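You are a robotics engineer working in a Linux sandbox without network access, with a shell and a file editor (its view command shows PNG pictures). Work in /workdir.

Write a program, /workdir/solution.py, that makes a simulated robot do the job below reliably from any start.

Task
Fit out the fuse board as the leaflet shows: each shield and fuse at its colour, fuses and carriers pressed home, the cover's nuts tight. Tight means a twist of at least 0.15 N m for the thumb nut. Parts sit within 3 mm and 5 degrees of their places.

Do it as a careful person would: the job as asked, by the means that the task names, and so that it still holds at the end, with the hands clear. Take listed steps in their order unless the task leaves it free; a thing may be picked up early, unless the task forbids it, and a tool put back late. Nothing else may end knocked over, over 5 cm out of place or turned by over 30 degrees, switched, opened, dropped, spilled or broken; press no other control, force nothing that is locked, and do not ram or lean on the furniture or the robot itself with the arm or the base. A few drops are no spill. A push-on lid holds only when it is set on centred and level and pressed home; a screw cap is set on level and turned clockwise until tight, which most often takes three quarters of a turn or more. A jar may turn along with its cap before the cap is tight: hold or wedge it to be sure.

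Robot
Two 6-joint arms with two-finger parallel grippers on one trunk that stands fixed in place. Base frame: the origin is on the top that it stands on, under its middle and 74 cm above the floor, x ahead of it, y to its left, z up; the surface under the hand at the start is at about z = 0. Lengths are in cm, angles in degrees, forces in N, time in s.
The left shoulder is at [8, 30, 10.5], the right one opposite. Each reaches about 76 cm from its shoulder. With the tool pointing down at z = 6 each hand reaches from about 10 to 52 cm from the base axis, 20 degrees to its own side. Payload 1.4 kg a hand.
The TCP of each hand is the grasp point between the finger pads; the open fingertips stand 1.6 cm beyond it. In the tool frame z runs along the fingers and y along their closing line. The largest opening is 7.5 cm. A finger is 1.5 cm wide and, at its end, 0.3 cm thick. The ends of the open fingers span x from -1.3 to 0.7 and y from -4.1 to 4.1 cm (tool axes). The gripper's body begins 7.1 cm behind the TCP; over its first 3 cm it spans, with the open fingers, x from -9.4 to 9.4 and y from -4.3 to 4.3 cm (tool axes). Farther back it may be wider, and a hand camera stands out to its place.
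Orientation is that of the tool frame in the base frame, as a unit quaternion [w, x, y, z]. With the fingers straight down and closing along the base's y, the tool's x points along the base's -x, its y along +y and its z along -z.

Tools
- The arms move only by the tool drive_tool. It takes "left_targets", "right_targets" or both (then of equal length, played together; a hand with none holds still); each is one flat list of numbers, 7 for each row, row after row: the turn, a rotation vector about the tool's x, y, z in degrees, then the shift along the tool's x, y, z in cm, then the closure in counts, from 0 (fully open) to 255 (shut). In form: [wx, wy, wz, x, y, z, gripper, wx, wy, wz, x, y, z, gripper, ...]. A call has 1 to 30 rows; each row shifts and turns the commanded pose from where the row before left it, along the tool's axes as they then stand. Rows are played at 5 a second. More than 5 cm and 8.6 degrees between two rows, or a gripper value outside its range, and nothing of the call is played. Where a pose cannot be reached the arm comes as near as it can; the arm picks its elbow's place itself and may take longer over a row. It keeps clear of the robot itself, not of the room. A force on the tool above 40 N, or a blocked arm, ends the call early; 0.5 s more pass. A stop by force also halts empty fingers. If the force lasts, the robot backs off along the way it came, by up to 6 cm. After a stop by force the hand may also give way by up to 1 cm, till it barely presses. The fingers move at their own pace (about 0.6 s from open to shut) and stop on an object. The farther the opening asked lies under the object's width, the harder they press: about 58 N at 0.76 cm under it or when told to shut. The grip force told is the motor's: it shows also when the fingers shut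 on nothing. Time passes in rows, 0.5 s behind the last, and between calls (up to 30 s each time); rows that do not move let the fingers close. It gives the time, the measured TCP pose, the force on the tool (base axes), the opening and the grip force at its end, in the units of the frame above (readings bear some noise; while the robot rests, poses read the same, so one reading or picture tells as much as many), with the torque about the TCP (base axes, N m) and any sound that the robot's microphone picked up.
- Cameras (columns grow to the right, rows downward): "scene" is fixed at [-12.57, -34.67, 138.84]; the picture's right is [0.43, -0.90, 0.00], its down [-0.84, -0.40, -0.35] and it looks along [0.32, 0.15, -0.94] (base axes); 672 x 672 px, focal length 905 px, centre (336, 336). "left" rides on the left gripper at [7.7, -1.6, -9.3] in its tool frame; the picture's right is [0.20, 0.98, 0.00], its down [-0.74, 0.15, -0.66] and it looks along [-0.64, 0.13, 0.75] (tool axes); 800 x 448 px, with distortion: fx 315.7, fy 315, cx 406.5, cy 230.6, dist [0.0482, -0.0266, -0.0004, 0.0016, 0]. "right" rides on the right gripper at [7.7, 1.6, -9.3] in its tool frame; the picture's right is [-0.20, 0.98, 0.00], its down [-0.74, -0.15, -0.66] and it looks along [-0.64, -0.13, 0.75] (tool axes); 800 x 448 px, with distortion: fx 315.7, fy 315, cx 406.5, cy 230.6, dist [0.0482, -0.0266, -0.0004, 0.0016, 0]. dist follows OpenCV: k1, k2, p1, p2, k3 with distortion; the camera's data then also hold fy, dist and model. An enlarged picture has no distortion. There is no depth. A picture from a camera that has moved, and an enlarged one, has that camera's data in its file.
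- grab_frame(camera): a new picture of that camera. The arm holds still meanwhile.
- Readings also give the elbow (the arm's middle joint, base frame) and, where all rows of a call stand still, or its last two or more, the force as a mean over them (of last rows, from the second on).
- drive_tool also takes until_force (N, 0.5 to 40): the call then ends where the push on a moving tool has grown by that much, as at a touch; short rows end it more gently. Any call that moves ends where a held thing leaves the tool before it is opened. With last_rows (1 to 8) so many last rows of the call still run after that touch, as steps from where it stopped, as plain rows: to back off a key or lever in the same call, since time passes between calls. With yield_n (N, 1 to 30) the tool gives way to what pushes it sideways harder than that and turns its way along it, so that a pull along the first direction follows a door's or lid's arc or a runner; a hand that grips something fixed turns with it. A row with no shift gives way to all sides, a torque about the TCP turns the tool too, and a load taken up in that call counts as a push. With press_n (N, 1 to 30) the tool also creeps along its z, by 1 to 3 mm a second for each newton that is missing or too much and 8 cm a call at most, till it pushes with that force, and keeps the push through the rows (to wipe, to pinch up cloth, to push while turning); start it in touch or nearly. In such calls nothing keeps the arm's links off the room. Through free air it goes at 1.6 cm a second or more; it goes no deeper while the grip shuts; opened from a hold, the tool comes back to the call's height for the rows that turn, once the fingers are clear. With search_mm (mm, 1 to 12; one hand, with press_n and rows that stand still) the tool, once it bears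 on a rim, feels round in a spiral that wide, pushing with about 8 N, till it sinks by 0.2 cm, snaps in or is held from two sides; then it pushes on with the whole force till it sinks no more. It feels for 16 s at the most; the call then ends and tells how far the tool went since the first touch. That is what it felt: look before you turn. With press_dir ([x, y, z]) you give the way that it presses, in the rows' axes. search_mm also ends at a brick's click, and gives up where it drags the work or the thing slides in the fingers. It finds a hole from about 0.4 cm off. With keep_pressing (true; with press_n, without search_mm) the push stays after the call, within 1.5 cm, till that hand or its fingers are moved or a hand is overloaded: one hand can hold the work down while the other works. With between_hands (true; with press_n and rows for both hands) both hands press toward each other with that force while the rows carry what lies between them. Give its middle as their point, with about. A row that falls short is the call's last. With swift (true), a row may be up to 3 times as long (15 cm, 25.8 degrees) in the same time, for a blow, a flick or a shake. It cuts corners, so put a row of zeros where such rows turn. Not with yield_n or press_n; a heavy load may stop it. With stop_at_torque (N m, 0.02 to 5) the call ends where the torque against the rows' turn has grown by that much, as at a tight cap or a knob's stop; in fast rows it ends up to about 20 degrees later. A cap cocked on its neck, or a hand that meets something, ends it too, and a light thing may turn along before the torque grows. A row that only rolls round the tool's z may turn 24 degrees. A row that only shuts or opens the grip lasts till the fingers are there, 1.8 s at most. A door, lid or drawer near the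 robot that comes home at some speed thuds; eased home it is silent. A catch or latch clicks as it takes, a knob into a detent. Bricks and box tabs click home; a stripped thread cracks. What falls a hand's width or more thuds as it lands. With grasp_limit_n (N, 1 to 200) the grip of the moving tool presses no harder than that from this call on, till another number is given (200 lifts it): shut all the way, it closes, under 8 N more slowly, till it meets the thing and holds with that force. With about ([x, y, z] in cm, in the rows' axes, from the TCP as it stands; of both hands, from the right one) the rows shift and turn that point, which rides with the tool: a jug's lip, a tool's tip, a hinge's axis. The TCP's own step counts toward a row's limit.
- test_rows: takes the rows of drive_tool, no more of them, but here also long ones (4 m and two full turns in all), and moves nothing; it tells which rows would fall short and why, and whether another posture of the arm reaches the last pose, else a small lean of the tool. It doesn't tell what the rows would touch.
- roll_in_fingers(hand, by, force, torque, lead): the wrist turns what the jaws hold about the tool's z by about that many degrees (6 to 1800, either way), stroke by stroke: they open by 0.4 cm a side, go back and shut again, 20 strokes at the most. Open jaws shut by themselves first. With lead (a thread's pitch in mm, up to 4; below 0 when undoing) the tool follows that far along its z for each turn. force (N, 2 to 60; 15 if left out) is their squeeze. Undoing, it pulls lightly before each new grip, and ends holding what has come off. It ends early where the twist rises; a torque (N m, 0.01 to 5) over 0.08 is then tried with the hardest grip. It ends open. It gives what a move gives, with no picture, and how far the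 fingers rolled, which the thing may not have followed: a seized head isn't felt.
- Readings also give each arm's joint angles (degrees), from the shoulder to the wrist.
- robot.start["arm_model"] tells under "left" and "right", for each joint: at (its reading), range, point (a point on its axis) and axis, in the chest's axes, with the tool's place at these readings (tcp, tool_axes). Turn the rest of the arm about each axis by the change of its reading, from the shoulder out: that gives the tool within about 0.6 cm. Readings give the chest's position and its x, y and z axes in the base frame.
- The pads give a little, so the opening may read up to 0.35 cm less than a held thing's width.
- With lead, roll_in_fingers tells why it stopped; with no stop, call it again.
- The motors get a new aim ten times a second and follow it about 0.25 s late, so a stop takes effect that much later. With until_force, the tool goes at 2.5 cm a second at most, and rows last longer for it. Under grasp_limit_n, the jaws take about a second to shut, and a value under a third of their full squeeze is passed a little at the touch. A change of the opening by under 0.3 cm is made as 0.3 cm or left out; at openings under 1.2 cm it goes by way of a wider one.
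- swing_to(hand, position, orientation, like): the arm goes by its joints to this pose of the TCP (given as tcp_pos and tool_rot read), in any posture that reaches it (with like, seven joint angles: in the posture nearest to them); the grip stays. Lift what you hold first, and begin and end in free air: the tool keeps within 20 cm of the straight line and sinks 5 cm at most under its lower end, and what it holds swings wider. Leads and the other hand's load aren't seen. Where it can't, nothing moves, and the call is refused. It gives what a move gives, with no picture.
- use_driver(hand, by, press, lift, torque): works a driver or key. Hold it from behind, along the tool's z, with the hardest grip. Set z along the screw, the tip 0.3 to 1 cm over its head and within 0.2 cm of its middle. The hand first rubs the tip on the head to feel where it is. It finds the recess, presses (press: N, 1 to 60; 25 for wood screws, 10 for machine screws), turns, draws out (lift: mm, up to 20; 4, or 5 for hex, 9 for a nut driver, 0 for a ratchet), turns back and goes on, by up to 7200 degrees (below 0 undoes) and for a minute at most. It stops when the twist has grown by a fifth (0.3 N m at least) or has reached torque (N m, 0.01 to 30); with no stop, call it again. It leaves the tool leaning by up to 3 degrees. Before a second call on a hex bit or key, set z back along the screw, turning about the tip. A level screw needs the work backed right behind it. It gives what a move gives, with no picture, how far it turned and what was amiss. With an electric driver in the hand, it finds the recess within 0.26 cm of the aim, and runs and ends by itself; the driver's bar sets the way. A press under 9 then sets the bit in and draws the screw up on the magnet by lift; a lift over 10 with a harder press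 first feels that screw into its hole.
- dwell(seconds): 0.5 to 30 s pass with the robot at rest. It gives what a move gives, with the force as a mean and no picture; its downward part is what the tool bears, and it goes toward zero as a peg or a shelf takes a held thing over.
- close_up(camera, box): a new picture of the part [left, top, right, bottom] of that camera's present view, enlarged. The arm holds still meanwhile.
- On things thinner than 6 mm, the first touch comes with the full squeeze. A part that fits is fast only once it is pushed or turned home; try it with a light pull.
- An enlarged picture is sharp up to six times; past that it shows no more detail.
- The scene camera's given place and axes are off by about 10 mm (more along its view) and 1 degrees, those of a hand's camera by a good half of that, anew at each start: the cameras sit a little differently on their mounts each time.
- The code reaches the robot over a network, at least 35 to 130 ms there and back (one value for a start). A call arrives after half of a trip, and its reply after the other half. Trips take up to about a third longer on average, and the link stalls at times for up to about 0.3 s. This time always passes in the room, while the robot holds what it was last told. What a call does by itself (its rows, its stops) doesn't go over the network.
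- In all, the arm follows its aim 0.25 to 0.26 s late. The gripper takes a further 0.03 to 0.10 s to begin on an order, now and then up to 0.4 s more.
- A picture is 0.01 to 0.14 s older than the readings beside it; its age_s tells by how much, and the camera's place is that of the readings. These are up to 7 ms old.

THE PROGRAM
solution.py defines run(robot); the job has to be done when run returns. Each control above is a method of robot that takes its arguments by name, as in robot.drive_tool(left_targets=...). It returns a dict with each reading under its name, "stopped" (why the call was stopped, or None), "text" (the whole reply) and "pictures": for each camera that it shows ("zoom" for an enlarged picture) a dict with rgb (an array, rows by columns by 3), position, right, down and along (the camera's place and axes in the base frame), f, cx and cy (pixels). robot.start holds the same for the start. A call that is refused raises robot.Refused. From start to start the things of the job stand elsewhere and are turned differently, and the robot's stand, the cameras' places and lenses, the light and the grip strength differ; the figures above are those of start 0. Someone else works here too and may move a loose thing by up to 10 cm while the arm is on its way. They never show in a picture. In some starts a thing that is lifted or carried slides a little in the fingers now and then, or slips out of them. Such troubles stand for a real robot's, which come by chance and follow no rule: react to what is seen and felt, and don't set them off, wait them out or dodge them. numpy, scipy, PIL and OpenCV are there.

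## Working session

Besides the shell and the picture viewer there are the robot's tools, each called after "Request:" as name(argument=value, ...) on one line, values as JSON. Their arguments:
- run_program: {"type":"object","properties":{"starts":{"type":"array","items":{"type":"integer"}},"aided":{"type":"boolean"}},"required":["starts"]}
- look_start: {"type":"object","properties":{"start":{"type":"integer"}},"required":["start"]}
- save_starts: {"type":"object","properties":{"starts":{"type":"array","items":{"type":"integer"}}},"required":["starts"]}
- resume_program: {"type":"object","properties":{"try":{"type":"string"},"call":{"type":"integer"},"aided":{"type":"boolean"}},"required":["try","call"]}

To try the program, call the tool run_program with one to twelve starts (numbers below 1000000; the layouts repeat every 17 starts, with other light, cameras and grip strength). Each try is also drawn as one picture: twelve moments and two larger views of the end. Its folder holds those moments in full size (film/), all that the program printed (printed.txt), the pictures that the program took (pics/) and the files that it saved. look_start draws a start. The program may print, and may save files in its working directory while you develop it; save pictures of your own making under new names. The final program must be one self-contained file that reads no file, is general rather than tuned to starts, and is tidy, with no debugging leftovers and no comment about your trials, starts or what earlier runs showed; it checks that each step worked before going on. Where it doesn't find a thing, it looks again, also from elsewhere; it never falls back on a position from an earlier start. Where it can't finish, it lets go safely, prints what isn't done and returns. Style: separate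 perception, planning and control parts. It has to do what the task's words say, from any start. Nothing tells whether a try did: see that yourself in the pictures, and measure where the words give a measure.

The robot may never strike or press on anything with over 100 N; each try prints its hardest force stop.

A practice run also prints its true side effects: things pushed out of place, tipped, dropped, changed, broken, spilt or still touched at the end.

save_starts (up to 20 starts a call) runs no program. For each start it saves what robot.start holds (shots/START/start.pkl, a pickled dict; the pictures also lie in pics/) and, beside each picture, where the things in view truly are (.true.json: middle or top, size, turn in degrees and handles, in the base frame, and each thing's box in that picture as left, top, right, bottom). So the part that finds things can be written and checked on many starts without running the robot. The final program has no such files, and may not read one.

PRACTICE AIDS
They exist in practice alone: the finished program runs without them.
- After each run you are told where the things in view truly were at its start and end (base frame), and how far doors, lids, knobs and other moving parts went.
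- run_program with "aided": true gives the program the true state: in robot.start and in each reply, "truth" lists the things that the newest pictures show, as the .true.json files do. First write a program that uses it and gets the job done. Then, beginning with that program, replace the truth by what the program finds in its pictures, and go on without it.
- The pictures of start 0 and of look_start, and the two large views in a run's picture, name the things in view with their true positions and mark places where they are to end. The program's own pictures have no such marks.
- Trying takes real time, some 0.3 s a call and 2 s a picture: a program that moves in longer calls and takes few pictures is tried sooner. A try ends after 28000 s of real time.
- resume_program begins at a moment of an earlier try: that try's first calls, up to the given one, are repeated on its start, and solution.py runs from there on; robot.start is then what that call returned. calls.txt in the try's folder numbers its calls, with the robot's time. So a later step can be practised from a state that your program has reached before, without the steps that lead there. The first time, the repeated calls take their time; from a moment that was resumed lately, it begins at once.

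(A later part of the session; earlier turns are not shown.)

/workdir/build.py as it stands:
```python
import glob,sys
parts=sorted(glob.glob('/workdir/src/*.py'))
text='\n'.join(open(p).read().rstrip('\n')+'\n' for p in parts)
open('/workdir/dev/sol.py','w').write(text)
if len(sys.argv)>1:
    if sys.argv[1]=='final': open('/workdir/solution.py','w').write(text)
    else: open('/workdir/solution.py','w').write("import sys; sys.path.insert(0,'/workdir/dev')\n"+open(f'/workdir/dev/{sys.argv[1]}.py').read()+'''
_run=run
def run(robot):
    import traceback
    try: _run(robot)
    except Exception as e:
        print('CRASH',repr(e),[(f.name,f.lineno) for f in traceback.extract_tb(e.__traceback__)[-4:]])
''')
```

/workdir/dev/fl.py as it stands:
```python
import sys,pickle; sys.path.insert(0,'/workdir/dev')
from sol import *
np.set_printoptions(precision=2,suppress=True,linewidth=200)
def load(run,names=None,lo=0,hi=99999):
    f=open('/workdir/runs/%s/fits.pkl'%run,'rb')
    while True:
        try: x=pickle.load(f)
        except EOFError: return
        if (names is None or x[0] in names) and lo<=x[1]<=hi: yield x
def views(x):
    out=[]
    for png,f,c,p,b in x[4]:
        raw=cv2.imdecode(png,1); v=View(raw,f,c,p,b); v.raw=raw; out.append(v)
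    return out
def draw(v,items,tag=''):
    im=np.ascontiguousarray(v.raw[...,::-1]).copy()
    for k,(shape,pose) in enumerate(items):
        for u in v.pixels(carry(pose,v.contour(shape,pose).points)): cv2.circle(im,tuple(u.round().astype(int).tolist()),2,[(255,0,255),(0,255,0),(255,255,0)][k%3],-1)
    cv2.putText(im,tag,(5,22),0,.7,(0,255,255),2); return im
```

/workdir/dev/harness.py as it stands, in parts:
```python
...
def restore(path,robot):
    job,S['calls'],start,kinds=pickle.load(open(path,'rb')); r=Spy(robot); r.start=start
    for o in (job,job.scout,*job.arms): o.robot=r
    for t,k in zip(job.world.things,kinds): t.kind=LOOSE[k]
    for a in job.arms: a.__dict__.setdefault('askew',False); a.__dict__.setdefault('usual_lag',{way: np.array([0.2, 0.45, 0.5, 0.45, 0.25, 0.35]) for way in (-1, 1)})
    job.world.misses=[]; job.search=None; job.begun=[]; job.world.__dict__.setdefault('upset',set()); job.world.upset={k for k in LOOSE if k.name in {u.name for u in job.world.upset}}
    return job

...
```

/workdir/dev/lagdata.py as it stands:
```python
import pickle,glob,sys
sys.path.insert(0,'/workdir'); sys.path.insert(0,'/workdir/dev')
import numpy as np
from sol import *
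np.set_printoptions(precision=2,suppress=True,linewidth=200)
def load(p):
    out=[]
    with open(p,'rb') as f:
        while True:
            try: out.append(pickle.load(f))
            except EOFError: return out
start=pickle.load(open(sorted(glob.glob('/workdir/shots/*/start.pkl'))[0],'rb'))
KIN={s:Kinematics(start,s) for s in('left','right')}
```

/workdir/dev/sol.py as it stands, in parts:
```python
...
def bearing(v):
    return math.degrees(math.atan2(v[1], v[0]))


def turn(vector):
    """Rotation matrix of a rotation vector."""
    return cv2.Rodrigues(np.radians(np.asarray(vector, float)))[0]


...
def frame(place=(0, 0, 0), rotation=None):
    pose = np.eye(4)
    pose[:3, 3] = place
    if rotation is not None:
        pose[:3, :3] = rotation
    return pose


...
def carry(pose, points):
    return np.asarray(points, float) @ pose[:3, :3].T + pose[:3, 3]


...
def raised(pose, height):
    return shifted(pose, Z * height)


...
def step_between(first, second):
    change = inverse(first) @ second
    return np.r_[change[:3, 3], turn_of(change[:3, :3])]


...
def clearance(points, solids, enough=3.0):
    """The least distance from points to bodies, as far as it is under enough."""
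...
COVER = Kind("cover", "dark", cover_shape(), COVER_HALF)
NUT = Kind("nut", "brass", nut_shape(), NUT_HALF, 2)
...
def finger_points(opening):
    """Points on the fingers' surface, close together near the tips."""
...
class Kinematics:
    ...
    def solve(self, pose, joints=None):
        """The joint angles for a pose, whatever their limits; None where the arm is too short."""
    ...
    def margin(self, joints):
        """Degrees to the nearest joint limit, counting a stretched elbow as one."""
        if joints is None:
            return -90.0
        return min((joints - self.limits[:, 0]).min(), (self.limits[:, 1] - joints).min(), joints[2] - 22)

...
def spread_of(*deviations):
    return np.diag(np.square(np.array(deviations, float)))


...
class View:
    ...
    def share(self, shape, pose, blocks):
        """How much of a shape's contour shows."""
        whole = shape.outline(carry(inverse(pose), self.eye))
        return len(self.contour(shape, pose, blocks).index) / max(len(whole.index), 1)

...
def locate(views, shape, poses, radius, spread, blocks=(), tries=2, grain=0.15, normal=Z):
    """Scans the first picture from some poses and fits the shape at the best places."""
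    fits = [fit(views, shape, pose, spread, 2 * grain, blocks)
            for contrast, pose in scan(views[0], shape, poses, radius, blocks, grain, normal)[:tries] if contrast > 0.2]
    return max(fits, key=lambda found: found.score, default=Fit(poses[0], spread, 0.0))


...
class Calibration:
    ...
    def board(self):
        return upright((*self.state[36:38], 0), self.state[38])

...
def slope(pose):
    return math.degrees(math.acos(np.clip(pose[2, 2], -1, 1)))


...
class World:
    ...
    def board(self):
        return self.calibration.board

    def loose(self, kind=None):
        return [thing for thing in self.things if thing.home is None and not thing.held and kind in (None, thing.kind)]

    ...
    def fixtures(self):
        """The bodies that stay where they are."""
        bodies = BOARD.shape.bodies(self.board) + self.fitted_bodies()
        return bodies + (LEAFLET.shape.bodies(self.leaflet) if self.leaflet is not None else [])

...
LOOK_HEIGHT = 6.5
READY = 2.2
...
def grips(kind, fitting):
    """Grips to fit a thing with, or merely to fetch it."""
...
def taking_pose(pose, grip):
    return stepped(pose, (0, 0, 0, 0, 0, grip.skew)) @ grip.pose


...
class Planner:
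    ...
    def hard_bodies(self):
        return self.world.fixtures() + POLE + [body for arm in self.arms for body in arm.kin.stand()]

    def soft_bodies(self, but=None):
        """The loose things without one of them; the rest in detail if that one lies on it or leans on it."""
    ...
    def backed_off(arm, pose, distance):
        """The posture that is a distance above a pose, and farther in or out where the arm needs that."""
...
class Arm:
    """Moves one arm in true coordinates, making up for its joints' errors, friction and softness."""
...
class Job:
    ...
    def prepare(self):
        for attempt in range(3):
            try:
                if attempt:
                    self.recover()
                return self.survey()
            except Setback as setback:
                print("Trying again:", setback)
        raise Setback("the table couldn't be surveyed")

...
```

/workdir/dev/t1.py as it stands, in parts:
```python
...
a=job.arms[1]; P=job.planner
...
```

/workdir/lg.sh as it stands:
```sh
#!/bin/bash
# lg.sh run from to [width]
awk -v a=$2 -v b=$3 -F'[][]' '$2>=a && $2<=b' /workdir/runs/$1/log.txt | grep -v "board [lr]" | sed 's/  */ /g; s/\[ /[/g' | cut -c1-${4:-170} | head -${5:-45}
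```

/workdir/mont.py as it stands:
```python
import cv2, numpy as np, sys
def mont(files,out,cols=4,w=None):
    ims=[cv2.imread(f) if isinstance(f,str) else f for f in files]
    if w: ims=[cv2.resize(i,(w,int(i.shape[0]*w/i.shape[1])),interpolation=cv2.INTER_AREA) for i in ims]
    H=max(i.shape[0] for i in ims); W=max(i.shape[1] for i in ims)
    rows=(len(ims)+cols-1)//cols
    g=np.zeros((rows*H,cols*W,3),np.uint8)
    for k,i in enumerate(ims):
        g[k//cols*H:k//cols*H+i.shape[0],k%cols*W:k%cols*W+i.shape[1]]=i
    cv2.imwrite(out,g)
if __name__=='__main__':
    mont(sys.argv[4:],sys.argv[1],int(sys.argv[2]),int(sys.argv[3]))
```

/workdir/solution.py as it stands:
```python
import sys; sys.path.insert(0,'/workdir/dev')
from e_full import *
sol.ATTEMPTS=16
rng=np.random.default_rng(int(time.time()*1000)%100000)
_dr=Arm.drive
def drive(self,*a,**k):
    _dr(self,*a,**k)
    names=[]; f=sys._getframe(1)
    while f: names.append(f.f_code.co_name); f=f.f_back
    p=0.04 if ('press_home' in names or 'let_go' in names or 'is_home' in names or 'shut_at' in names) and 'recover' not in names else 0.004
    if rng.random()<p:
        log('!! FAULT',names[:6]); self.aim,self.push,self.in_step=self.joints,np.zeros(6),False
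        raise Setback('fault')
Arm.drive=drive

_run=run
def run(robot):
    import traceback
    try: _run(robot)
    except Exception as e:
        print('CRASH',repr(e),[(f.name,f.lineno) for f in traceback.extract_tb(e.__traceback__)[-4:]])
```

Request:
run_program(starts=[136,137,138,139,140,141], aided=true)

```text
start 136: the program ran to its end; ended at 2756 s after 2099 calls; force stops 0; side effects: none; picture: runs/071_start136/film.png
truly, at the start (base frame, cm): white fuse shield middle [58.0, 8.9, 0.5], turned -147.0 degrees; blue fuse shield middle [41.4, 16.0, 0.5], turned 178.0 degrees; red fuse shield middle [39.6, 28.8, 0.5], turned -10.0 degrees; green fuse shield middle [46.2, 7.9, 0.5], turned -134.0 degrees; fuse cover middle [37.6, -43.1, 2.6], turned -67.0 degrees; white cartridge fuse middle [36.3, 10.3, 0.3], turned -61.0 degrees; blue cartridge fuse middle [23.4, 13.6, 0.5], turned 46.0 degrees; red cartridge fuse middle [13.7, 6.6, 1.9], turned -72.0 degrees; green cartridge fuse middle [15.9, -0.3, 2.1], turned -72.0 degrees; fuse carrier middle [16.3, -21.5, 1.6], turned -162.0 degrees; fuse carrier middle [22.5, -35.8, 1.6], turned -54.0 degrees; fuse carrier middle [21.8, -42.5, 1.6], turned 97.0 degrees; fuse carrier middle [20.1, -49.6, 1.6], turned -111.0 degrees; thumb nut middle [18.5, 25.1, 0.7], turned 136.0 degrees; thumb nut middle [11.6, 23.8, 0.7], turned -113.0 degrees; fuse board leaflet middle [61.1, -21.4, 13.3], turned -80.0 degrees
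truly, at the end (base frame, cm): white fuse shield middle [32.6, -5.0, 4.7], turned 90.0 degrees; blue fuse shield middle [32.6, -8.3, 4.7], turned 90.0 degrees; red fuse shield middle [32.5, -11.7, 4.7], turned -90.0 degrees; green fuse shield middle [32.5, -15.0, 4.7], turned 90.0 degrees; fuse cover middle [32.6, -10.1, 8.3], turned -90.0 degrees; fuse carrier middle [32.5, -11.7, 6.8], turned -90.0 degrees; fuse carrier middle [32.5, -4.9, 6.8], turned 90.0 degrees; fuse carrier middle [32.5, -15.1, 6.8], turned 90.0 degrees; fuse carrier middle [32.5, -8.3, 6.8], turned 90.0 degrees; thumb nut middle [32.5, -1.7, 9.8], turned -34.0 degrees; thumb nut middle [32.5, -18.3, 9.8], turned -59.0 degrees
15 setbacks; [2099] !! The fuse board is fitted out.

start 137: the program ran to its end; ended at 2497 s after 1967 calls; force stops 0; side effects: none; picture: runs/071_start137/film.png
truly, at the start (base frame, cm): white fuse shield middle [42.6, 10.2, 0.5], turned -86.0 degrees; blue fuse shield middle [34.9, -2.0, 0.5], turned 43.0 degrees; red fuse shield middle [50.5, 12.5, 0.5], turned -61.0 degrees; green fuse shield middle [33.3, 6.9, 0.5], turned -78.0 degrees; fuse cover middle [46.2, -58.4, 2.6], turned 81.0 degrees; white cartridge fuse middle [41.5, 3.0, 0.3], turned -107.0 degrees; blue cartridge fuse middle [13.8, -1.8, 0.5], turned 152.0 degrees; red cartridge fuse middle [34.3, 15.0, 0.6], turned -24.0 degrees; green cartridge fuse middle [17.9, 7.2, 0.8], turned 84.0 degrees; fuse carrier middle [22.1, -51.1, 1.6], turned 168.0 degrees; fuse carrier middle [29.5, -49.5, 1.6], turned -128.0 degrees; fuse carrier middle [14.8, -59.7, 1.6], turned -39.0 degrees; thumb nut middle [42.1, 26.5, 0.7], turned 63.0 degrees; thumb nut middle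 [10.6, 14.1, 0.7], turned 119.0 degrees; fuse board leaflet middle [62.6, -23.6, 13.3], turned -80.0 degrees; fuse rest middle [26.0, 5.0, 1.2], turned -90.0 degrees
truly, at the end (base frame, cm): white fuse shield middle [32.5, -14.9, 4.7], turned 90.0 degrees; red fuse shield middle [32.5, -21.7, 4.7], turned 90.0 degrees; fuse cover middle [32.5, -20.1, 8.3], turned 91.0 degrees; fuse carrier middle [32.5, -18.3, 6.8], turned 90.0 degrees; fuse carrier middle [32.5, -21.7, 6.8], turned 90.0 degrees; fuse carrier middle [32.5, -14.9, 6.8], turned -90.0 degrees; fuse carrier middle [32.5, -25.1, 6.8], turned -90.0 degrees; thumb nut middle [32.5, -28.3, 9.8], turned 109.0 degrees; thumb nut middle [32.5, -11.7, 9.8], turned -143.0 degrees
16 setbacks; [1967] !! The fuse board is fitted out.

start 138: the program ran to its end; ended at 2505 s after 2147 calls; force stops 0; side effects: none; picture: runs/071_start138/film.png
truly, at the start (base frame, cm): white fuse shield middle [52.4, 21.8, 0.5], turned 101.0 degrees; blue fuse shield middle [41.4, 23.4, 0.5], turned -24.0 degrees; green fuse shield middle [32.7, 23.5, 0.5], turned -65.0 degrees; fuse cover middle [36.5, -30.5, 2.6], turned -90.0 degrees; white cartridge fuse middle [34.0, 32.5, 0.3], turned 20.0 degrees; blue cartridge fuse middle [27.2, 18.0, 0.5], turned 36.0 degrees; red cartridge fuse middle [18.0, 26.2, 0.6], turned -151.0 degrees; green cartridge fuse middle [11.9, 21.0, 0.8], turned -175.0 degrees; fuse carrier middle [11.9, -7.1, 1.6], turned -96.0 degrees; fuse carrier middle [24.7, -33.1, 1.6], turned 160.0 degrees; fuse carrier middle [29.9, -36.3, 1.6], turned 7.0 degrees; fuse carrier middle [16.4, -23.6, 1.6], turned -152.0 degrees; thumb nut middle [29.2, 44.9, 0.7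], turned -65.0 degrees; thumb nut middle [11.5, 38.9, 0.7], turned -26.0 degrees; fuse rest middle [22.9, 22.2, 1.2], turned -86.0 degrees; fuse board leaflet middle [54.1, -8.5, 13.3], turned -84.0 degrees
truly, at the end (base frame, cm): white fuse shield middle [32.6, 5.1, 4.7], turned 90.0 degrees; blue fuse shield middle [32.5, 1.8, 4.7], turned -90.0 degrees; green fuse shield middle [32.6, -5.1, 4.7], turned -90.0 degrees; fuse cover middle [32.6, -0.1, 8.3], turned -90.0 degrees; white cartridge fuse middle [32.5, 5.1, 6.5], turned -90.0 degrees; fuse carrier middle [32.5, 5.1, 6.8], turned -90.0 degrees; fuse carrier middle [32.5, 1.7, 6.8], turned -90.0 degrees; fuse carrier middle [32.5, -5.1, 6.8], turned 91.0 degrees; fuse carrier middle [32.5, -1.7, 6.8], turned 90.0 degrees; thumb nut middle [32.5, 8.3, 9.8], turned 101.0 degrees; thumb nut middle [11.5, 38.9, 0.7], turned -26.0 degrees; fuse rest middle [22.7, 22.2, 1.2], turned -87.0 degrees
31 setbacks; [2147] !! Not done: right nut

start 139: the program ran to its end; ended at 2405 s after 1840 calls; force stops 1, the hardest at 48 N; side effects: none; picture: runs/071_start139/film.png
truly, at the start (base frame, cm): white fuse shield middle [36.1, 4.4, 0.5], turned -103.0 degrees; blue fuse shield middle [46.7, -24.5, 0.5], turned -31.0 degrees; red fuse shield middle [54.0, 5.6, 0.5], turned -73.0 degrees; green fuse shield middle [40.1, -3.1, 0.5], turned -84.0 degrees; fuse cover middle [50.6, -55.1, 2.6], turned 85.0 degrees; white cartridge fuse middle [42.5, -9.6, 0.3], turned -49.0 degrees; blue cartridge fuse middle [38.7, -13.5, 0.5], turned -50.0 degrees; red cartridge fuse middle [19.8, -1.7, 1.9], turned -122.0 degrees; green cartridge fuse middle [34.8, -9.3, 0.8], turned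 110.0 degrees; fuse carrier middle [15.2, -43.6, 1.6], turned -43.0 degrees; fuse carrier middle [7.2, -48.7, 1.6], turned -27.0 degrees; fuse carrier middle [11.3, -62.0, 1.6], turned 99.0 degrees; fuse carrier middle [29.6, -59.8, 1.6], turned -138.0 degrees; thumb nut middle [26.9, 15.0, 0.7], turned -173.0 degrees; thumb nut middle [31.3, 11.9, 0.7], turned -40.0 degrees; fuse board leaflet middle [62.0, -21.9, 13.3], turned -88.0 degrees
truly, at the end (base frame, cm): white fuse shield middle [32.5, -24.9, 4.7], turned -90.0 degrees; red fuse shield middle [32.4, -31.7, 4.7], turned -90.0 degrees; green fuse shield middle [32.4, -35.1, 4.7], turned 90.0 degrees; fuse cover middle [32.6, -30.0, 8.3], turned 90.0 degrees; fuse carrier middle [32.5, -35.1, 6.8], turned 90.0 degrees; fuse carrier middle [32.5, -28.3, 6.8], turned -90.0 degrees; fuse carrier middle [32.5, -31.7, 6.8], turned 90.0 degrees; fuse carrier middle [32.5, -24.9, 6.8], turned 90.0 degrees; thumb nut middle [32.5, -38.3, 9.8], turned 49.0 degrees; thumb nut middle [32.5, -21.7, 9.8], turned -108.0 degrees
16 setbacks; [1840] !! The fuse board is fitted out.

start 140: the program ran to its end; ended at 3092 s after 2831 calls; force stops 0; side effects: none; picture: runs/071_start140/film.png
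truly, at the start (base frame, cm): white fuse shield middle [37.0, 20.0, 0.5], turned -86.0 degrees; blue fuse shield middle [46.9, 3.4, 0.5], turned 11.0 degrees; red fuse shield middle [28.9, 30.9, 0.5], turned 111.0 degrees; green fuse shield middle [45.8, 18.0, 0.5], turned 103.0 degrees; fuse cover middle [47.8, -39.5, 2.6], turned -6.0 degrees; white cartridge fuse middle [39.0, 8.6, 0.3], turned -123.0 degrees; blue cartridge fuse middle [20.9, 2.3, 0.5], turned 51.0 degrees; red cartridge fuse middle [46.0, 24.5, 0.6], turned 113.0 degrees; green cartridge fuse middle [31.8, 13.0, 0.8], turned 140.0 degrees; fuse carrier middle [38.8, -31.3, 1.6], turned -80.0 degrees; fuse carrier middle [16.1, -31.2, 1.6], turned -117.0 degrees; fuse carrier middle [28.1, -36.3, 1.6], turned 92.0 degrees; fuse carrier middle [36.2, -51.1, 1.6], turned -69.0 degrees; thumb nut middle [36.0, 37.7, 0.7], turned -173.0 degrees; thumb nut middle [14.9, 28.1, 0.7], turned 17.0 degrees; fuse rest middle [26.0, 15.0, 1.2], turned -90.0 degrees
truly, at the end (base frame, cm): white fuse shield middle [32.5, -4.8, 4.7], turned -90.0 degrees; blue fuse shield middle [32.5, -8.2, 4.7], turned -90.0 degrees; red fuse shield middle [32.5, -11.6, 4.7], turned 90.0 degrees; green fuse shield middle [32.5, -15.1, 4.7], turned 90.0 degrees; fuse cover middle [34.1, -10.4, 8.6], turned 90.0 degrees; white cartridge fuse middle [32.5, -4.9, 6.5], turned -90.0 degrees; red cartridge fuse middle [32.4, -11.7, 6.8], turned 90.0 degrees; fuse carrier middle [32.5, -4.9, 6.8], turned -90.0 degrees; fuse carrier middle [32.5, -15.1, 6.8], turned 90.0 degrees; fuse carrier middle [32.5, -11.7, 6.8], turned 90.0 degrees; fuse carrier middle [32.5, -8.3, 6.8], turned 90.0 degrees; thumb nut middle [36.0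, 37.7, 0.7], turned -173.0 degrees; thumb nut middle [14.9, 28.1, 0.7], turned 17.0 degrees; fuse rest middle [26.0, 15.0, 1.2], turned -90.0 degrees
19 setbacks; [2831] !! Not done: cover, left nut, right nut

start 141: the program ran to its end; ended at 1448 s after 1003 calls; force stops 0; side effects: none; picture: runs/071_start141/film.png
truly, at the start (base frame, cm): white fuse shield middle [41.7, 1.1, 0.5], turned -74.0 degrees; blue fuse shield middle [44.9, -11.3, 0.5], turned -84.0 degrees; red fuse shield middle [40.5, 7.7, 0.5], turned -161.0 degrees; green fuse shield middle [36.5, -6.8, 0.5], turned 15.0 degrees; fuse cover middle [36.8, -59.2, 2.6], turned -117.0 degrees; white cartridge fuse middle [26.2, 1.7, 1.3], turned -75.0 degrees; blue cartridge fuse middle [37.4, -12.3, 0.5], turned 134.0 degrees; red cartridge fuse middle [9.5, -10.0, 0.6], turned 16.0 degrees; green cartridge fuse middle [26.0, -6.8, 2.1], turned -90.0 degrees; fuse carrier middle [12.9, -45.8, 1.6], turned -53.0 degrees; fuse carrier middle [13.1, -61.3, 1.6], turned 148.0 degrees; fuse carrier middle [33.0, -75.3, 1.6], turned -174.0 degrees; thumb nut middle [23.8, 14.2, 0.7], turned -111.0 degrees; thumb nut middle [16.2, 8.0, 0.7], turned -128.0 degrees; fuse board leaflet middle [57.1, -36.5, 13.3], turned -89.0 degrees; fuse rest middle [26.0, -5.0, 1.2], turned -90.0 degrees
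truly, at the end (base frame, cm): white fuse shield middle [32.5, -24.9, 4.7], turned -90.0 degrees; blue fuse shield middle [32.4, -28.3, 4.7], turned 90.0 degrees; red fuse shield middle [32.5, -31.7, 4.7], turned -90.0 degrees; green fuse shield middle [32.5, -35.1, 4.7], turned -90.0 degrees; fuse cover middle [36.8, -59.2, 2.6], turned -117.0 degrees; white cartridge fuse middle [32.5, -24.9, 7.0], turned -90.0 degrees; blue cartridge fuse middle [37.4, -12.3, 0.5], turned 134.0 degrees; red cartridge fuse middle [9.5, -10.0, 0.6], turned 16.0 degrees; green cartridge fuse middle [26.6, -6.7, 2.1], turned -88.0 degrees; fuse carrier middle [19.5, -49.5, 1.6], turned -14.0 degrees; fuse carrier middle [12.9, -45.8, 1.6], turned -53.0 degrees; fuse carrier middle [13.0, -61.4, 1.6], turned 148.0 degrees; fuse carrier middle [33.0, -75.3, 1.6], turned -174.0 degrees; thumb nut middle [23.8, 14.2, 0.7], turned -111.0 degrees; thumb nut middle [16.2, 8.0, 0.7], turned -128.0 degrees; large burner base middle [39.5, 82.5, 1.2], turned -90.0 degrees
15 setbacks; [1003] !! Not done: white fuse, blue fuse, red fuse, green fuse, white carrier, blue carrier, red carrier, green carrier, cover, left nut, right nut
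```

```bash
cd /workdir; for s in 138 140 141; do echo == $s; grep '!!' runs/071_start$s/log.txt | grep -v "again: fault" | sed "s/'drive', //; s/'manages', //g; s/[',]//g; s/Trying again/TA/" | cut -c1-110 | tail -22; done
```

```text
== 138
[1283] !! FAULT [follow follow glide glide settle feel_in]
[1303] !! FAULT [follow follow glide glide lower g]
[1386] !! FAULT [open_to press_home finish put fill]
[1416] !! TA: the right arm stopped: stopped in row 5 (right hand): the held thing left the tool; the commande
[1899] !! TA: no hand can take the nut
[1913] !! TA: no hand can take the nut
[1931] !! TA: no hand can take the nut
[1949] !! TA: no hand can take the nut
[1957] !! TA: no hand can take the nut
[1973] !! TA: the nut isnt where it was
[1993] !! TA: the nut isnt where it was
[2009] !! TA: no hand can take the nut
[2030] !! TA: the nut isnt where it was
[2065] !! TA: the nut isnt where it was
[2072] !! TA: no hand can take the nut
[2084] !! TA: the nut cant be found
[2101] !! TA: the nut isnt where it was
[2115] !! TA: the nut isnt where it was
[2129] !! TA: no hand can take the nut
[2147] !! TA: no hand can take the nut
[2147] !! Stopped: the right nut couldnt be fitted
[2147] !! Not done: right nut
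== 140
[428] !! FAULT [open_to let_go start_fuse put fill]
[775] !! FAULT [follow follow glide glide settle press_home]
[977] !! FAULT [open_to press_home finish put fill]
[1002] !! TA: the right arm stopped: stopped in row 9 (right hand): the held thing left the tool; the commande
[1174] !! TA: the right arm stopped: stopped in row 17 (right hand): the held thing left the tool; the command
[1199] !! TA: the cover isnt where it was
[1328] !! TA: the cover cant be found
[1409] !! FAULT [follow follow traverse go travel searches]
[1410] !! TA: the cover cant be found
[1552] !! TA: the cover cant be found
[1693] !! TA: the cover cant be found
[1834] !! TA: the cover cant be found
[1975] !! TA: the cover cant be found
[2116] !! TA: the cover cant be found
[2257] !! TA: the cover cant be found
[2398] !! TA: the cover cant be found
[2539] !! TA: the cover cant be found
[2559] !! TA: the cover isnt where it was
[2688] !! TA: the cover cant be found
[2829] !! TA: the cover cant be found
[2829] !! Stopped: the cover couldnt be fitted
[2831] !! Not done: cover left nut right nut
== 141
[265] !! FAULT [follow follow glide glide feel_in start_shield]
[395] !! FAULT [follow follow glide glide settle shut_at]
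[429] !! FAULT [follow follow glide glide settle shut_at]
[460] !! TA: the fingers didnt get hold of the white fuse
[487] !! FAULT [follow follow glide glide settle shut_at]
[739] !! FAULT [follow follow glide glide rise let_go]
[750] !! FAULT [follow follow glide glide settle press_home]
[773] !! TA: the fingers didnt get hold of the white fuse
[791] !! TA: the fingers didnt get hold of the white fuse
[811] !! TA: the fingers didnt get hold of the white fuse
[831] !! TA: the right arm stopped: stopped in row 4 (right hand): the held thing left the tool; the commanded
[852] !! TA: the white fuse isnt where it was
[863] !! TA: the white fuse isnt where it was
[926] !! TA: the white fuse isnt where it was
[1001] !! TA: the white fuse cant be found
[1001] !! Stopped: the white fuse couldnt be fitted
[1003] !! Not done: white fuse blue fuse red fuse green fuse white carrier blue carrier red carrier green carr
```

```bash
cd /workdir; ./lg.sh 071_start138 1880 1975 170 34; grep -h "nut" runs/067_start121/log.txt | grep "choose" | cut -c1-120; echo; ./lg.sh 071_start140 1150 1240 170 30
```

```text
[1890] shut z 10.94 F [1.28 -1.11 0.59] w 2.11
[1892] tighten 0.14 -> ['|', 0.25, 0.28, 0.17, 0.12, -0.01, 0.03, 0.16, 0.3, '|', 0.27, 0.28, 0.35, 0.32, 0.13, 0.1, 0.02, 0.0, '|', '|', '|', 0.32, 0.48] True
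[1897] seated l 0.76 [31.6 8.66 9.69] slope 2.1 yaw -149.4 
[1897] >> seated nut [0.01 0. -0.1 -2.06 -0.28 -0. ] [([32.5, 8.3, 9.8], 101.0, 0, [9.1, 10.5])]
[1897] checkpoint leftnut
[1897] == right nut t 0
[1899] !! Trying again: no hand can take the nut
[1900] observe 0.0s 
[1901] observe 0.0s 
[1902] observe 0.0s 
[1903] observe 0.0s 
[1913] observe 0.7s nut [10.0, 38.6, 0.7] 0.77
[1913] !! Trying again: no hand can take the nut
[1927] observe 0.9s nut [10.0, 38.7, 0.7] 0.91
[1931] !! Trying again: no hand can take the nut
[1945] observe 0.6s nut [10.0, 38.7, 0.7] 0.90
[1949] !! Trying again: no hand can take the nut
[1952] observe 1.0s nut [9.9, 39.3, 0.7] 0.94
[1953] observe 1.0s 
[1954] observe 0.0s 
[1955] observe 0.0s 
[1957] !! Trying again: no hand can take the nut
[1960] observe 0.3s 
[1961] observe 0.2s nut [20.1, 17.0, 1.1] 0.52
[1962] observe 0.2s 
[1963] observe 0.0s 
[1968] choose nut [20.07 16.98 1.05] left cost 19.6 open 3.7 skew 0 lean 40 relay
[1972] observe 0.6s nut [20.1, 17.0, 1.1] 0.20
[1973] thing l 0.34 [19.86 16.04 1.26] slope 90.4 yaw 9.4 nut -> [20.07 16.98 1.05] 90 3 0.20
[1973] !! Trying again: the nut isn't where it was
[1247]    choose nut [27.45 45.27  0.7 ] left cost 0.5 open 3.7 skew 0 lean 0 direct
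[1514]    choose nut [20.13 17.25  1.05] left cost 19.6 open 3.7 skew 0 lean 40 relay
[1541]    choose nut [10.07 39.58  0.7 ] left cost 4.9 open 3.7 skew 0 lean 35 relay
[1548]    choose nut [10.01 39.46  0.7 ] left cost 6.3 open 3.7 skew 0 lean 40 relay
[1554]    choose nut [10.04 39.46  0.7 ] left cost 6.3 open 3.7 skew 0 lean 40 relay
[1584]    choose nut [18.02  8.15  0.7 ] right cost 0.6 open 3.7 skew 0 lean 0 direct

[1153] seated r 0.78 [31.13 -15.45 6.87] slope 3.7 yaw -92.2 
[1153] >> seated carrier [0. -0.01 0.1 0.95 -3.62 -1.09] [([32.5, -15.1, 6.8], 90.0, 0, [5.2, 8.4])]
[1153] checkpoint greencarrier
[1153] == cover t 0
[1153] choose cover [45.61 -39.95 2.6 ] right cost 1.1 open 6.5 skew 0 lean 15 direct
[1158] observe 0.9s 
[1159] thing r 0.77 [45.97 -40.27 2.43] slope 0.6 yaw 175.4 cover -> [46.01 -40.27 2.51] 0 175 0.77
[1162] thing r 0.87 [45.95 -40.15 2.48] slope 0.4 yaw 175.5 cover -> [45.98 -40.15 2.54] 0 176 0.87
[1168] shut z 5.57 F [-1.84 -0.1 -0.18] w 4.97
[1170] held r 0.83 [45.83 -40.23 4.64] slope 0.7 yaw 175.3 grip [0.01 -0.34 3.09 -11.33 -11.27 -89.52] w 4.94
[1174] .. drive_tool sound: None stopped: stopped in row 17 (right hand): the held thing left the tool; the commanded pose is now the measured one [-0.4, -1.1, 0.2] [0.2,
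[1174] !! Trying again: the right arm stopped: stopped in row 17 (right hand): the held thing left the tool; the commanded pose is now the measured one
[1179] observe 0.0s 
[1180] observe 0.0s 
[1181] observe 0.0s 
[1182] observe 0.0s 
[1186] observe 0.1s 
[1186] observe 0.1s 
[1186] observe 0.9s 
[1187] observe 0.1s 
[1187] observe 0.1s 
[1187] observe 0.0s 
[1191] observe 2.1s 
[1191] observe 0.0s 
[1191] observe 1.2s cover [26.6, -15.9, 12.0] 0.63
[1192] observe 0.8s 
[1192] observe 0.9s 
[1192] observe 0.8s 
[1192] choose cover [26.56 -15.94 12.02] right cost 1.3 open 6.5 skew 0 lean 15 direct
[1198] observe 1.0s 
```

```bash
cd /workdir; ./lg.sh 071_start141 690 865 170 70 | grep -v "seated [lr]\|again: fault\|observe"
```

```text
[690] press z 8.26 F [0.24 -0.92 12.35] w 2.2
[691] press z 8.20 F [-0.5 -0.63 17.44] w 2.2
[692] press z 8.30 F [-1.18 -1.05 2.33] w 2.2
[695] >> seated white fuse [-0. -0.02 0.66 -0.19 0. 2.36] [([32.5, -24.8, 7.0], -88.0, 47, [6.5, 7.4])]
[699] held r 0.88 [33.47 -24.05 7.33] slope 0.8 yaw -89.1 grip [-0.18 -0.01 1.41 0.34 0. -180. ] w 2.20
[705] held r 0.86 [33.34 -24.26 7.37] slope 0.6 yaw -89.6 grip [-0.19 -0.01 1.41 0.34 0. -180. ] w 2.20
[714] press z 8.25 F [-1.42 -1.3 15.42] w 2.2
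[715] press z 8.23 F [-1.62 -1.5 17.09] w 2.2
[716] press z 8.32 F [-0.76 -0.5 2.18] w 2.2
[719] >> seated white fuse [-0. -0.02 0.57 -7.24 0. 6.69] [([32.5, -24.9, 7.0], -88.0, 48, [6.5, 7.4])]
[723] held r 0.89 [33.23 -24.24 7.19] slope 0.3 yaw -89.3 grip [-0.18 -0.01 1.41 0.34 0. -180. ] w 2.20
[733] press z 8.23 F [-1.26 0.53 17.76] w 2.2
[734] press z 8.32 F [-1.34 0.76 1.59] w 2.2
[737] >> seated white fuse [-0. -0.04 0.5 -6.24 0. 6.06] [([32.5, -24.9, 7.0], -89.0, 47, [6.5, 7.4])]
[739] !! FAULT ['follow', 'follow', 'glide', 'glide', 'rise', 'let_go']
[747] >> seated white fuse [-0. -0.04 0.52 -6.71 -0. 4.3 ] [([32.5, -24.9, 7.0], -90.0, 48, [6.5, 7.4])]
[750] !! FAULT ['follow', 'follow', 'glide', 'glide', 'settle', 'press_home']
[753] choose white fuse [33.11 -24.54 6.98] right cost 1.3 open 2.2 skew 0 lean 2 relay
[760] thing r 0.85 [32.87 -24.4 7.29] slope 6.4 yaw -89.6 white fuse -> [32.84 -24.4 7.34] 0 -89 0.82
[763] thing r 0.93 [33.1 -24.43 6.88] slope 0.0 yaw -89.2 white fuse -> [33.62 -24.51 6.17] 0 -89 0.93
[765] thing r 0.93 [33.06 -24.39 6.88] slope 0.0 yaw -89.7 white fuse -> [33.58 -24.46 6.17] 0 -90 0.93
[771] shut z 7.59 F [-0.63 -0.29 -0.25] w 0.95
[773] !! Trying again: the fingers didn't get hold of the white fuse
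[774] choose white fuse [33.58 -24.46 6.17] right cost 3.7 open 3.9 skew 0 lean 0 relay
[781] thing r 0.93 [33.18 -24.33 6.93] slope 7.4 yaw -86.2 white fuse -> [33.08 -24.69 6.17] 0 -87 0.89
[783] thing r 0.95 [33.13 -24.47 6.68] slope 4.0 yaw -86.9 white fuse -> [33.07 -24.77 6.17] 0 -89 0.80
[789] shut z 7.61 F [0.32 0.47 0.37] w 2.6
[791] !! Trying again: the fingers didn't get hold of the white fuse
[792] choose white fuse [33.07 -24.77 6.17] right cost 3.7 open 3.9 skew 0 lean 0 relay
[800] thing r 0.81 [33.19 -24.35 6.54] slope 3.3 yaw -87.8 white fuse -> [33.24 -24.17 6.17] 0 -89 0.75
[803] thing r 0.95 [33.2 -24.34 6.73] slope 3.1 yaw -86.7 white fuse -> [33.27 -23.98 6.17] 0 -89 0.72
[809] shut z 7.65 F [0.21 -0.35 -0.18] w 2.6
[811] !! Trying again: the fingers didn't get hold of the white fuse
[812] choose white fuse [33.27 -23.98 6.17] right cost 5.1 open 4.6 skew 20 lean 0 relay
[819] thing r 0.94 [33.15 -24.53 6.51] slope 3.8 yaw -91.1 white fuse -> [33.2 -24.69 6.17] 0 -89 0.75
[821] thing r 0.95 [33.14 -24.51 6.63] slope 3.5 yaw -91.6 white fuse -> [33.21 -24.78 6.17] 0 -89 0.82
[827] shut z 7.78 F [0.77 0.18 0.21] w 2.52
[829] held r 0.89 [33.08 -24.59 6.67] slope 1.3 yaw -88.8 grip [-0.01 0.15 1.62 -0.19 -0.03 -19.77] w 2.52
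[831] .. drive_tool sound: None stopped: stopped in row 4 (right hand): the held thing left the tool; the commanded pose is now the measured one [-0.2, 0.5, -1.0] [-1.0, 
[831] !! Trying again: the right arm stopped: stopped in row 4 (right hand): the held thing left the tool; the commanded pose is now the measured one
[845] choose white fuse [28.42 -28.77 5.02] right cost 1.0 open 2.2 skew 0 lean 16 relay
[852] thing r 0.55 [28.06 -28.64 5.53] slope 64.0 yaw -92.5 white fuse -> [28.42 -28.77 5.02] 69 -92 0.82
[852] !! Trying again: the white fuse isn't where it was
```

```bash
cd /workdir; cat dev/t1.py | head -30; cat > dev/t2.py <<'Q'
import sys,os; sys.path.insert(0,'/workdir/dev'); os.chdir('/tmp')
from harness import *
import harness, collections
class R:
    start=None; Refused=Exception
job=harness.restore('/workdir/runs/071_start138/cp_leftnut.pkl',R())
Arm.may_go=lambda s,p: True
P=job.planner; th=job.world.loose(NUT)[0]; print(th.place,th.score,[a.kin.foot for a in job.arms]); th.pose[:3,3]=(10,38.7,.7)
arm=job.arms[0]; hard,soft=P.hard_bodies(),P.soft_bodies(th); out=[]
for g in grips(NUT,False):
    pose=taking_pose(th.pose,g); j=arm.kin.solve(pose); j2=arm.kin.solve(raised(pose,READY))
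    m=min(arm.kin.margin(j),arm.kin.margin(j2))
    body=carry(pose,arm.body); fing=carry(pose,finger_points(3.0))
    if m>0: out.append((round(180-slope(pose)),round(bearing(pose[:3,2])),round(bearing(pose[:3,1])),round(m,1),round(body[:,2].min(),1),round(clearance(body,hard+soft),1),round(clearance(fing,hard),1),P.backed_off(arm,pose,LOOK_HEIGHT) is not None,j.round()))
print(len(out))
for o in sorted(out,key=lambda o:-min(o[5],o[3]/4))[:25]: print(o)
Q
python3 build.py; python3 dev/t2.py; grep -c test_rows runs/071_start138/calls.txt; sed -n 1896,1903p runs/071_start138/calls.txt;  sed -n 1911,1915p runs/071_start138/calls.txt
```

```text
from lagdata import *
import cv2,os,time
os.chdir('/tmp'); import harness
class R: start=None; Refused=Exception
job=harness.restore('/workdir/runs/069_start124/cp_redcarrier.pkl',R())
Arm.may_go=lambda s,p:True
t=job.world.loose(CARRIER)[0]
F=[f for f in load('/workdir/runs/069_start124/fits.pkl') if 1046<f[1]<1214 and f[0]=='thing']; print([(f[1],f[5].pose[:3,3],f[5].score) for f in F])
for yaw in (-154,26,-64,116):
    t.pose=settled(CARRIER,upright((53.8,-69.6,1.4),yaw)@frame(rotation=turn(Y*90))); t.score=.9; t0=time.time()
    try: th,m=job.planner.choose([t],seats()[11]); print(m.cost,180-slope(t.pose@m.grip.pose),m.grip.width,time.time()-t0)
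    except Setback as e: print(e)
t.pose=settled(CARRIER,upright((53.8,-69.6,1.4),-154)@frame(rotation=turn(Y*90)))
a=job.arms[1]; P=job.planner
for g in toppled_grips(t):
    p=t.pose@g.pose
    if abs(180-slope(p)-45)<6: print(round(180-slope(p)),p[:3,2],P.reach_cost(a,p,raised(p,2.2)),P.takes(a,t,g,P.hard_bodies(),P.soft_bodies(t)),P.backed_off(a,p,6.5) is not None)
[ 9.69 39.25  0.7 ] 0.9411764705882353 [array([ 6.  , 30.01,  0.  ]), array([  6.  , -29.99,   0.  ])]
236
(35, -77, -167, np.float64(14.8), np.float64(2.3), 3.0, np.float64(-0.2), True, array([-88.,  13., 134.,  68.,  81.,  13.]))
(40, -77, -167, np.float64(13.0), np.float64(1.3), 3.0, np.float64(-0.2), True, array([-88.,  18., 131.,  70.,  81.,  11.]))
(15, -57, -147, np.float64(20.9), np.float64(6.4), np.float64(3.0), np.float64(-0.2), True, array([-93., -14., 146.,  61.,  83.,  29.]))
(20, -57, -147, np.float64(20.0), np.float64(5.4), 3.0, np.float64(-0.2), True, array([-95.,  -8., 144.,  62.,  81.,  26.]))
(25, -57, -147, np.float64(19.0), np.float64(4.4), 3.0, np.float64(-0.2), True, array([-97.,  -2., 142.,  63.,  79.,  24.]))
(30, -57, -147, np.float64(17.8), np.float64(3.4), 3.0, np.float64(-0.2), True, array([-99.,   4., 140.,  64.,  78.,  21.]))
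(35, -57, -147, np.float64(16.4), np.float64(2.3), 3.0, np.float64(-0.2), True, array([-100.,    9.,  138.,   66.,   77.,   19.]))
(40, -57, -147, np.float64(15.0), np.float64(1.3), 3.0, np.float64(-0.2), True, array([-101.,   15.,  135.,   67.,   76.,   17.]))
(45, -57, -147, np.float64(13.4), np.float64(0.2), 3.0, np.float64(-0.2), True, array([-102.,   21.,  133.,   69.,   75.,   15.]))
(35, -37, -127, np.float64(18.2), np.float64(2.3), 3.0, np.float64(-0.2), True, array([-113.,    5.,  143.,   64.,   73.,   26.]))
(40, -37, -127, np.float64(17.2), np.float64(1.3), 3.0, np.float64(-0.2), True, array([-114.,   11.,  141.,   65.,   72.,   23.]))
(40, -97, 173, np.float64(11.7), np.float64(1.3), 3.0, np.float64(-0.2), True, array([-76.,  20., 129.,  71.,  86.,   5.]))
(30, -37, -127, np.float64(18.9), np.float64(3.4), np.float64(2.9), np.float64(-0.2), True, array([-111.,   -1.,  145.,   63.,   75.,   29.]))
(40, -117, 153, np.float64(11.3), np.float64(1.3), 3.0, np.float64(-0.2), True, array([-64.,  21., 128.,  72.,  91.,  -1.]))
(45, -157, 113, np.float64(11.5), np.float64(0.2), np.float64(2.8), np.float64(-0.1), True, array([-39.,  23., 129.,  71., 101., -11.]))
(45, -77, -167, np.float64(11.1), np.float64(0.2), 3.0, np.float64(-0.2), True, array([-89.,  24., 129.,  72.,  80.,  10.]))
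(40, -137, 133, np.float64(11.9), np.float64(1.3), np.float64(2.7), np.float64(-0.2), True, array([-52.,  20., 129.,  71.,  96.,  -7.]))
(35, -97, 173, np.float64(13.7), np.float64(2.3), np.float64(2.5), np.float64(-0.2), True, array([-76.,  15., 131.,  69.,  86.,   6.]))
(45, -37, -127, np.float64(16.1), np.float64(0.2), np.float64(2.5), np.float64(-0.2), True, array([-115.,   17.,  139.,   66.,   71.,   20.]))
(45, -137, 133, np.float64(9.9), np.float64(0.2), 3.0, np.float64(-0.2), True, array([-51.,  25., 126.,  73.,  96.,  -6.]))
(45, -97, 173, np.float64(9.6), np.float64(0.2), 3.0, np.float64(-0.2), True, array([-76.,  25., 126.,  73.,  85.,   5.]))
(10, -57, -147, np.float64(21.6), np.float64(7.3), np.float64(2.4), np.float64(-0.2), True, array([-90., -20., 148.,  60.,  85.,  32.]))
(25, -37, -127, np.float64(19.6), np.float64(4.4), np.float64(2.4), np.float64(-0.2), True, array([-108.,   -7.,  147.,   62.,   76.,   32.]))
(45, -117, 153, np.float64(9.2), np.float64(0.2), 3.0, np.float64(-0.2), True, array([-64.,  26., 125.,  74.,  91.,  -1.]))
(30, -77, -167, np.float64(16.5), np.float64(3.4), np.float64(2.3), np.float64(-0.2), True, array([-87.,   7., 136.,  66.,  82.,  14.]))
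96
1896 2207.2 s close_up
1897 2208.1 s close_up
1898 2209.1 s swing_to
1899 2214.1 s drive_tool
1900 2218.0 s close_up
1901 2218.1 s close_up
1902 2218.2 s close_up
1903 2218.2 s close_up
1911 2218.8 s close_up
1912 2218.8 s close_up
1913 2218.9 s close_up
1914 2224.1 s swing_to
1915 2227.9 s drive_tool
```

```bash
cd /workdir; python3 mont.py v/a.png 3 560 $(ls runs/071_start140/dbg/* | grep -E "/(1179|1180|1186|1187|1191|1192)_" | awk 'NR<=3||NR==6||NR==9||NR==12')
```

```text
(no output)
```

View /workdir/v/a.png

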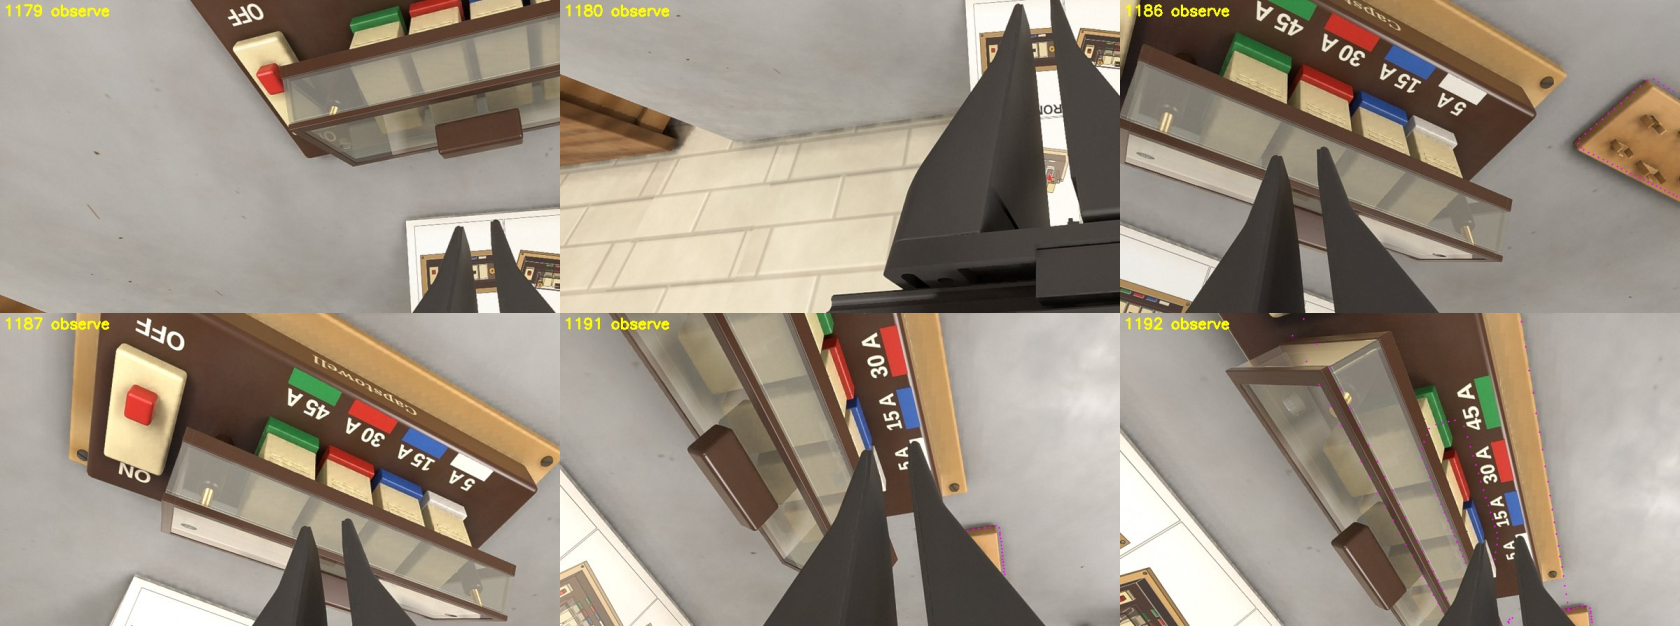

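```bash
cd /workdir; cat > dev/t3.py <<'Q'
import sys,os,time; sys.path.insert(0,'/workdir/dev')
from fl import *
os.chdir('/tmp'); import harness
class R: start=None; Refused=Exception
job=harness.restore('/workdir/runs/071_start140/cp_greencarrier.pkl',R()); W=job.world
xs=list(load('071_start140',['board'],1175,1500)); print([(x[1],round(x[5].score,2)) for x in xs], W.board[:3,3])
ims=[]
for x in xs[:3]:
    v=views(x)[0]; t0=time.time(); b=x[5].pose
    poses=[b@frame((0,0,z),turn(Z*yaw)@turn(X*tilt)) for yaw in range(-30,31,6) for tilt in(-36,-18,0,18,36) for z in(9,11.5)]
    f=locate([v],COVER.shape,poses,6,spread_of(1,1,1,10,6,6),W.fixtures(),8,0.25)
    print(f.score,step_between(b,f.pose),v.share(COVER.shape,f.pose,W.fixtures()),time.time()-t0); ims.append(draw(v,[(COVER.shape,f.pose)],'%.2f'%f.score))
cv2.imwrite('/workdir/v/a.png',cv2.resize(np.hstack(ims),None,fx=.75,fy=.75))
Q
python3 dev/t3.py
```

```text
[(1185, np.float64(0.87)), (1190, np.float64(0.53)), (1197, np.float64(0.71)), (1334, np.float64(0.88)), (1339, np.float64(0.6)), (1417, np.float64(0.87)), (1422, np.float64(0.6))] [ 31.23 -10.34   0.  ]
0.6462765957446809 [  0.41   1.58   8.55 -34.17   0.19   0.24] 0.7755905511811023 3.6830618381500244
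0.7671568627450981 [  0.43   1.51   8.67 -34.52   0.35   0.28] 0.7638376383763837 3.7745983600616455
0.7033195020746889 [  0.33   1.5    8.63 -34.66  -0.33  -0.49] 0.9727626459143969 4.4851555824279785
```

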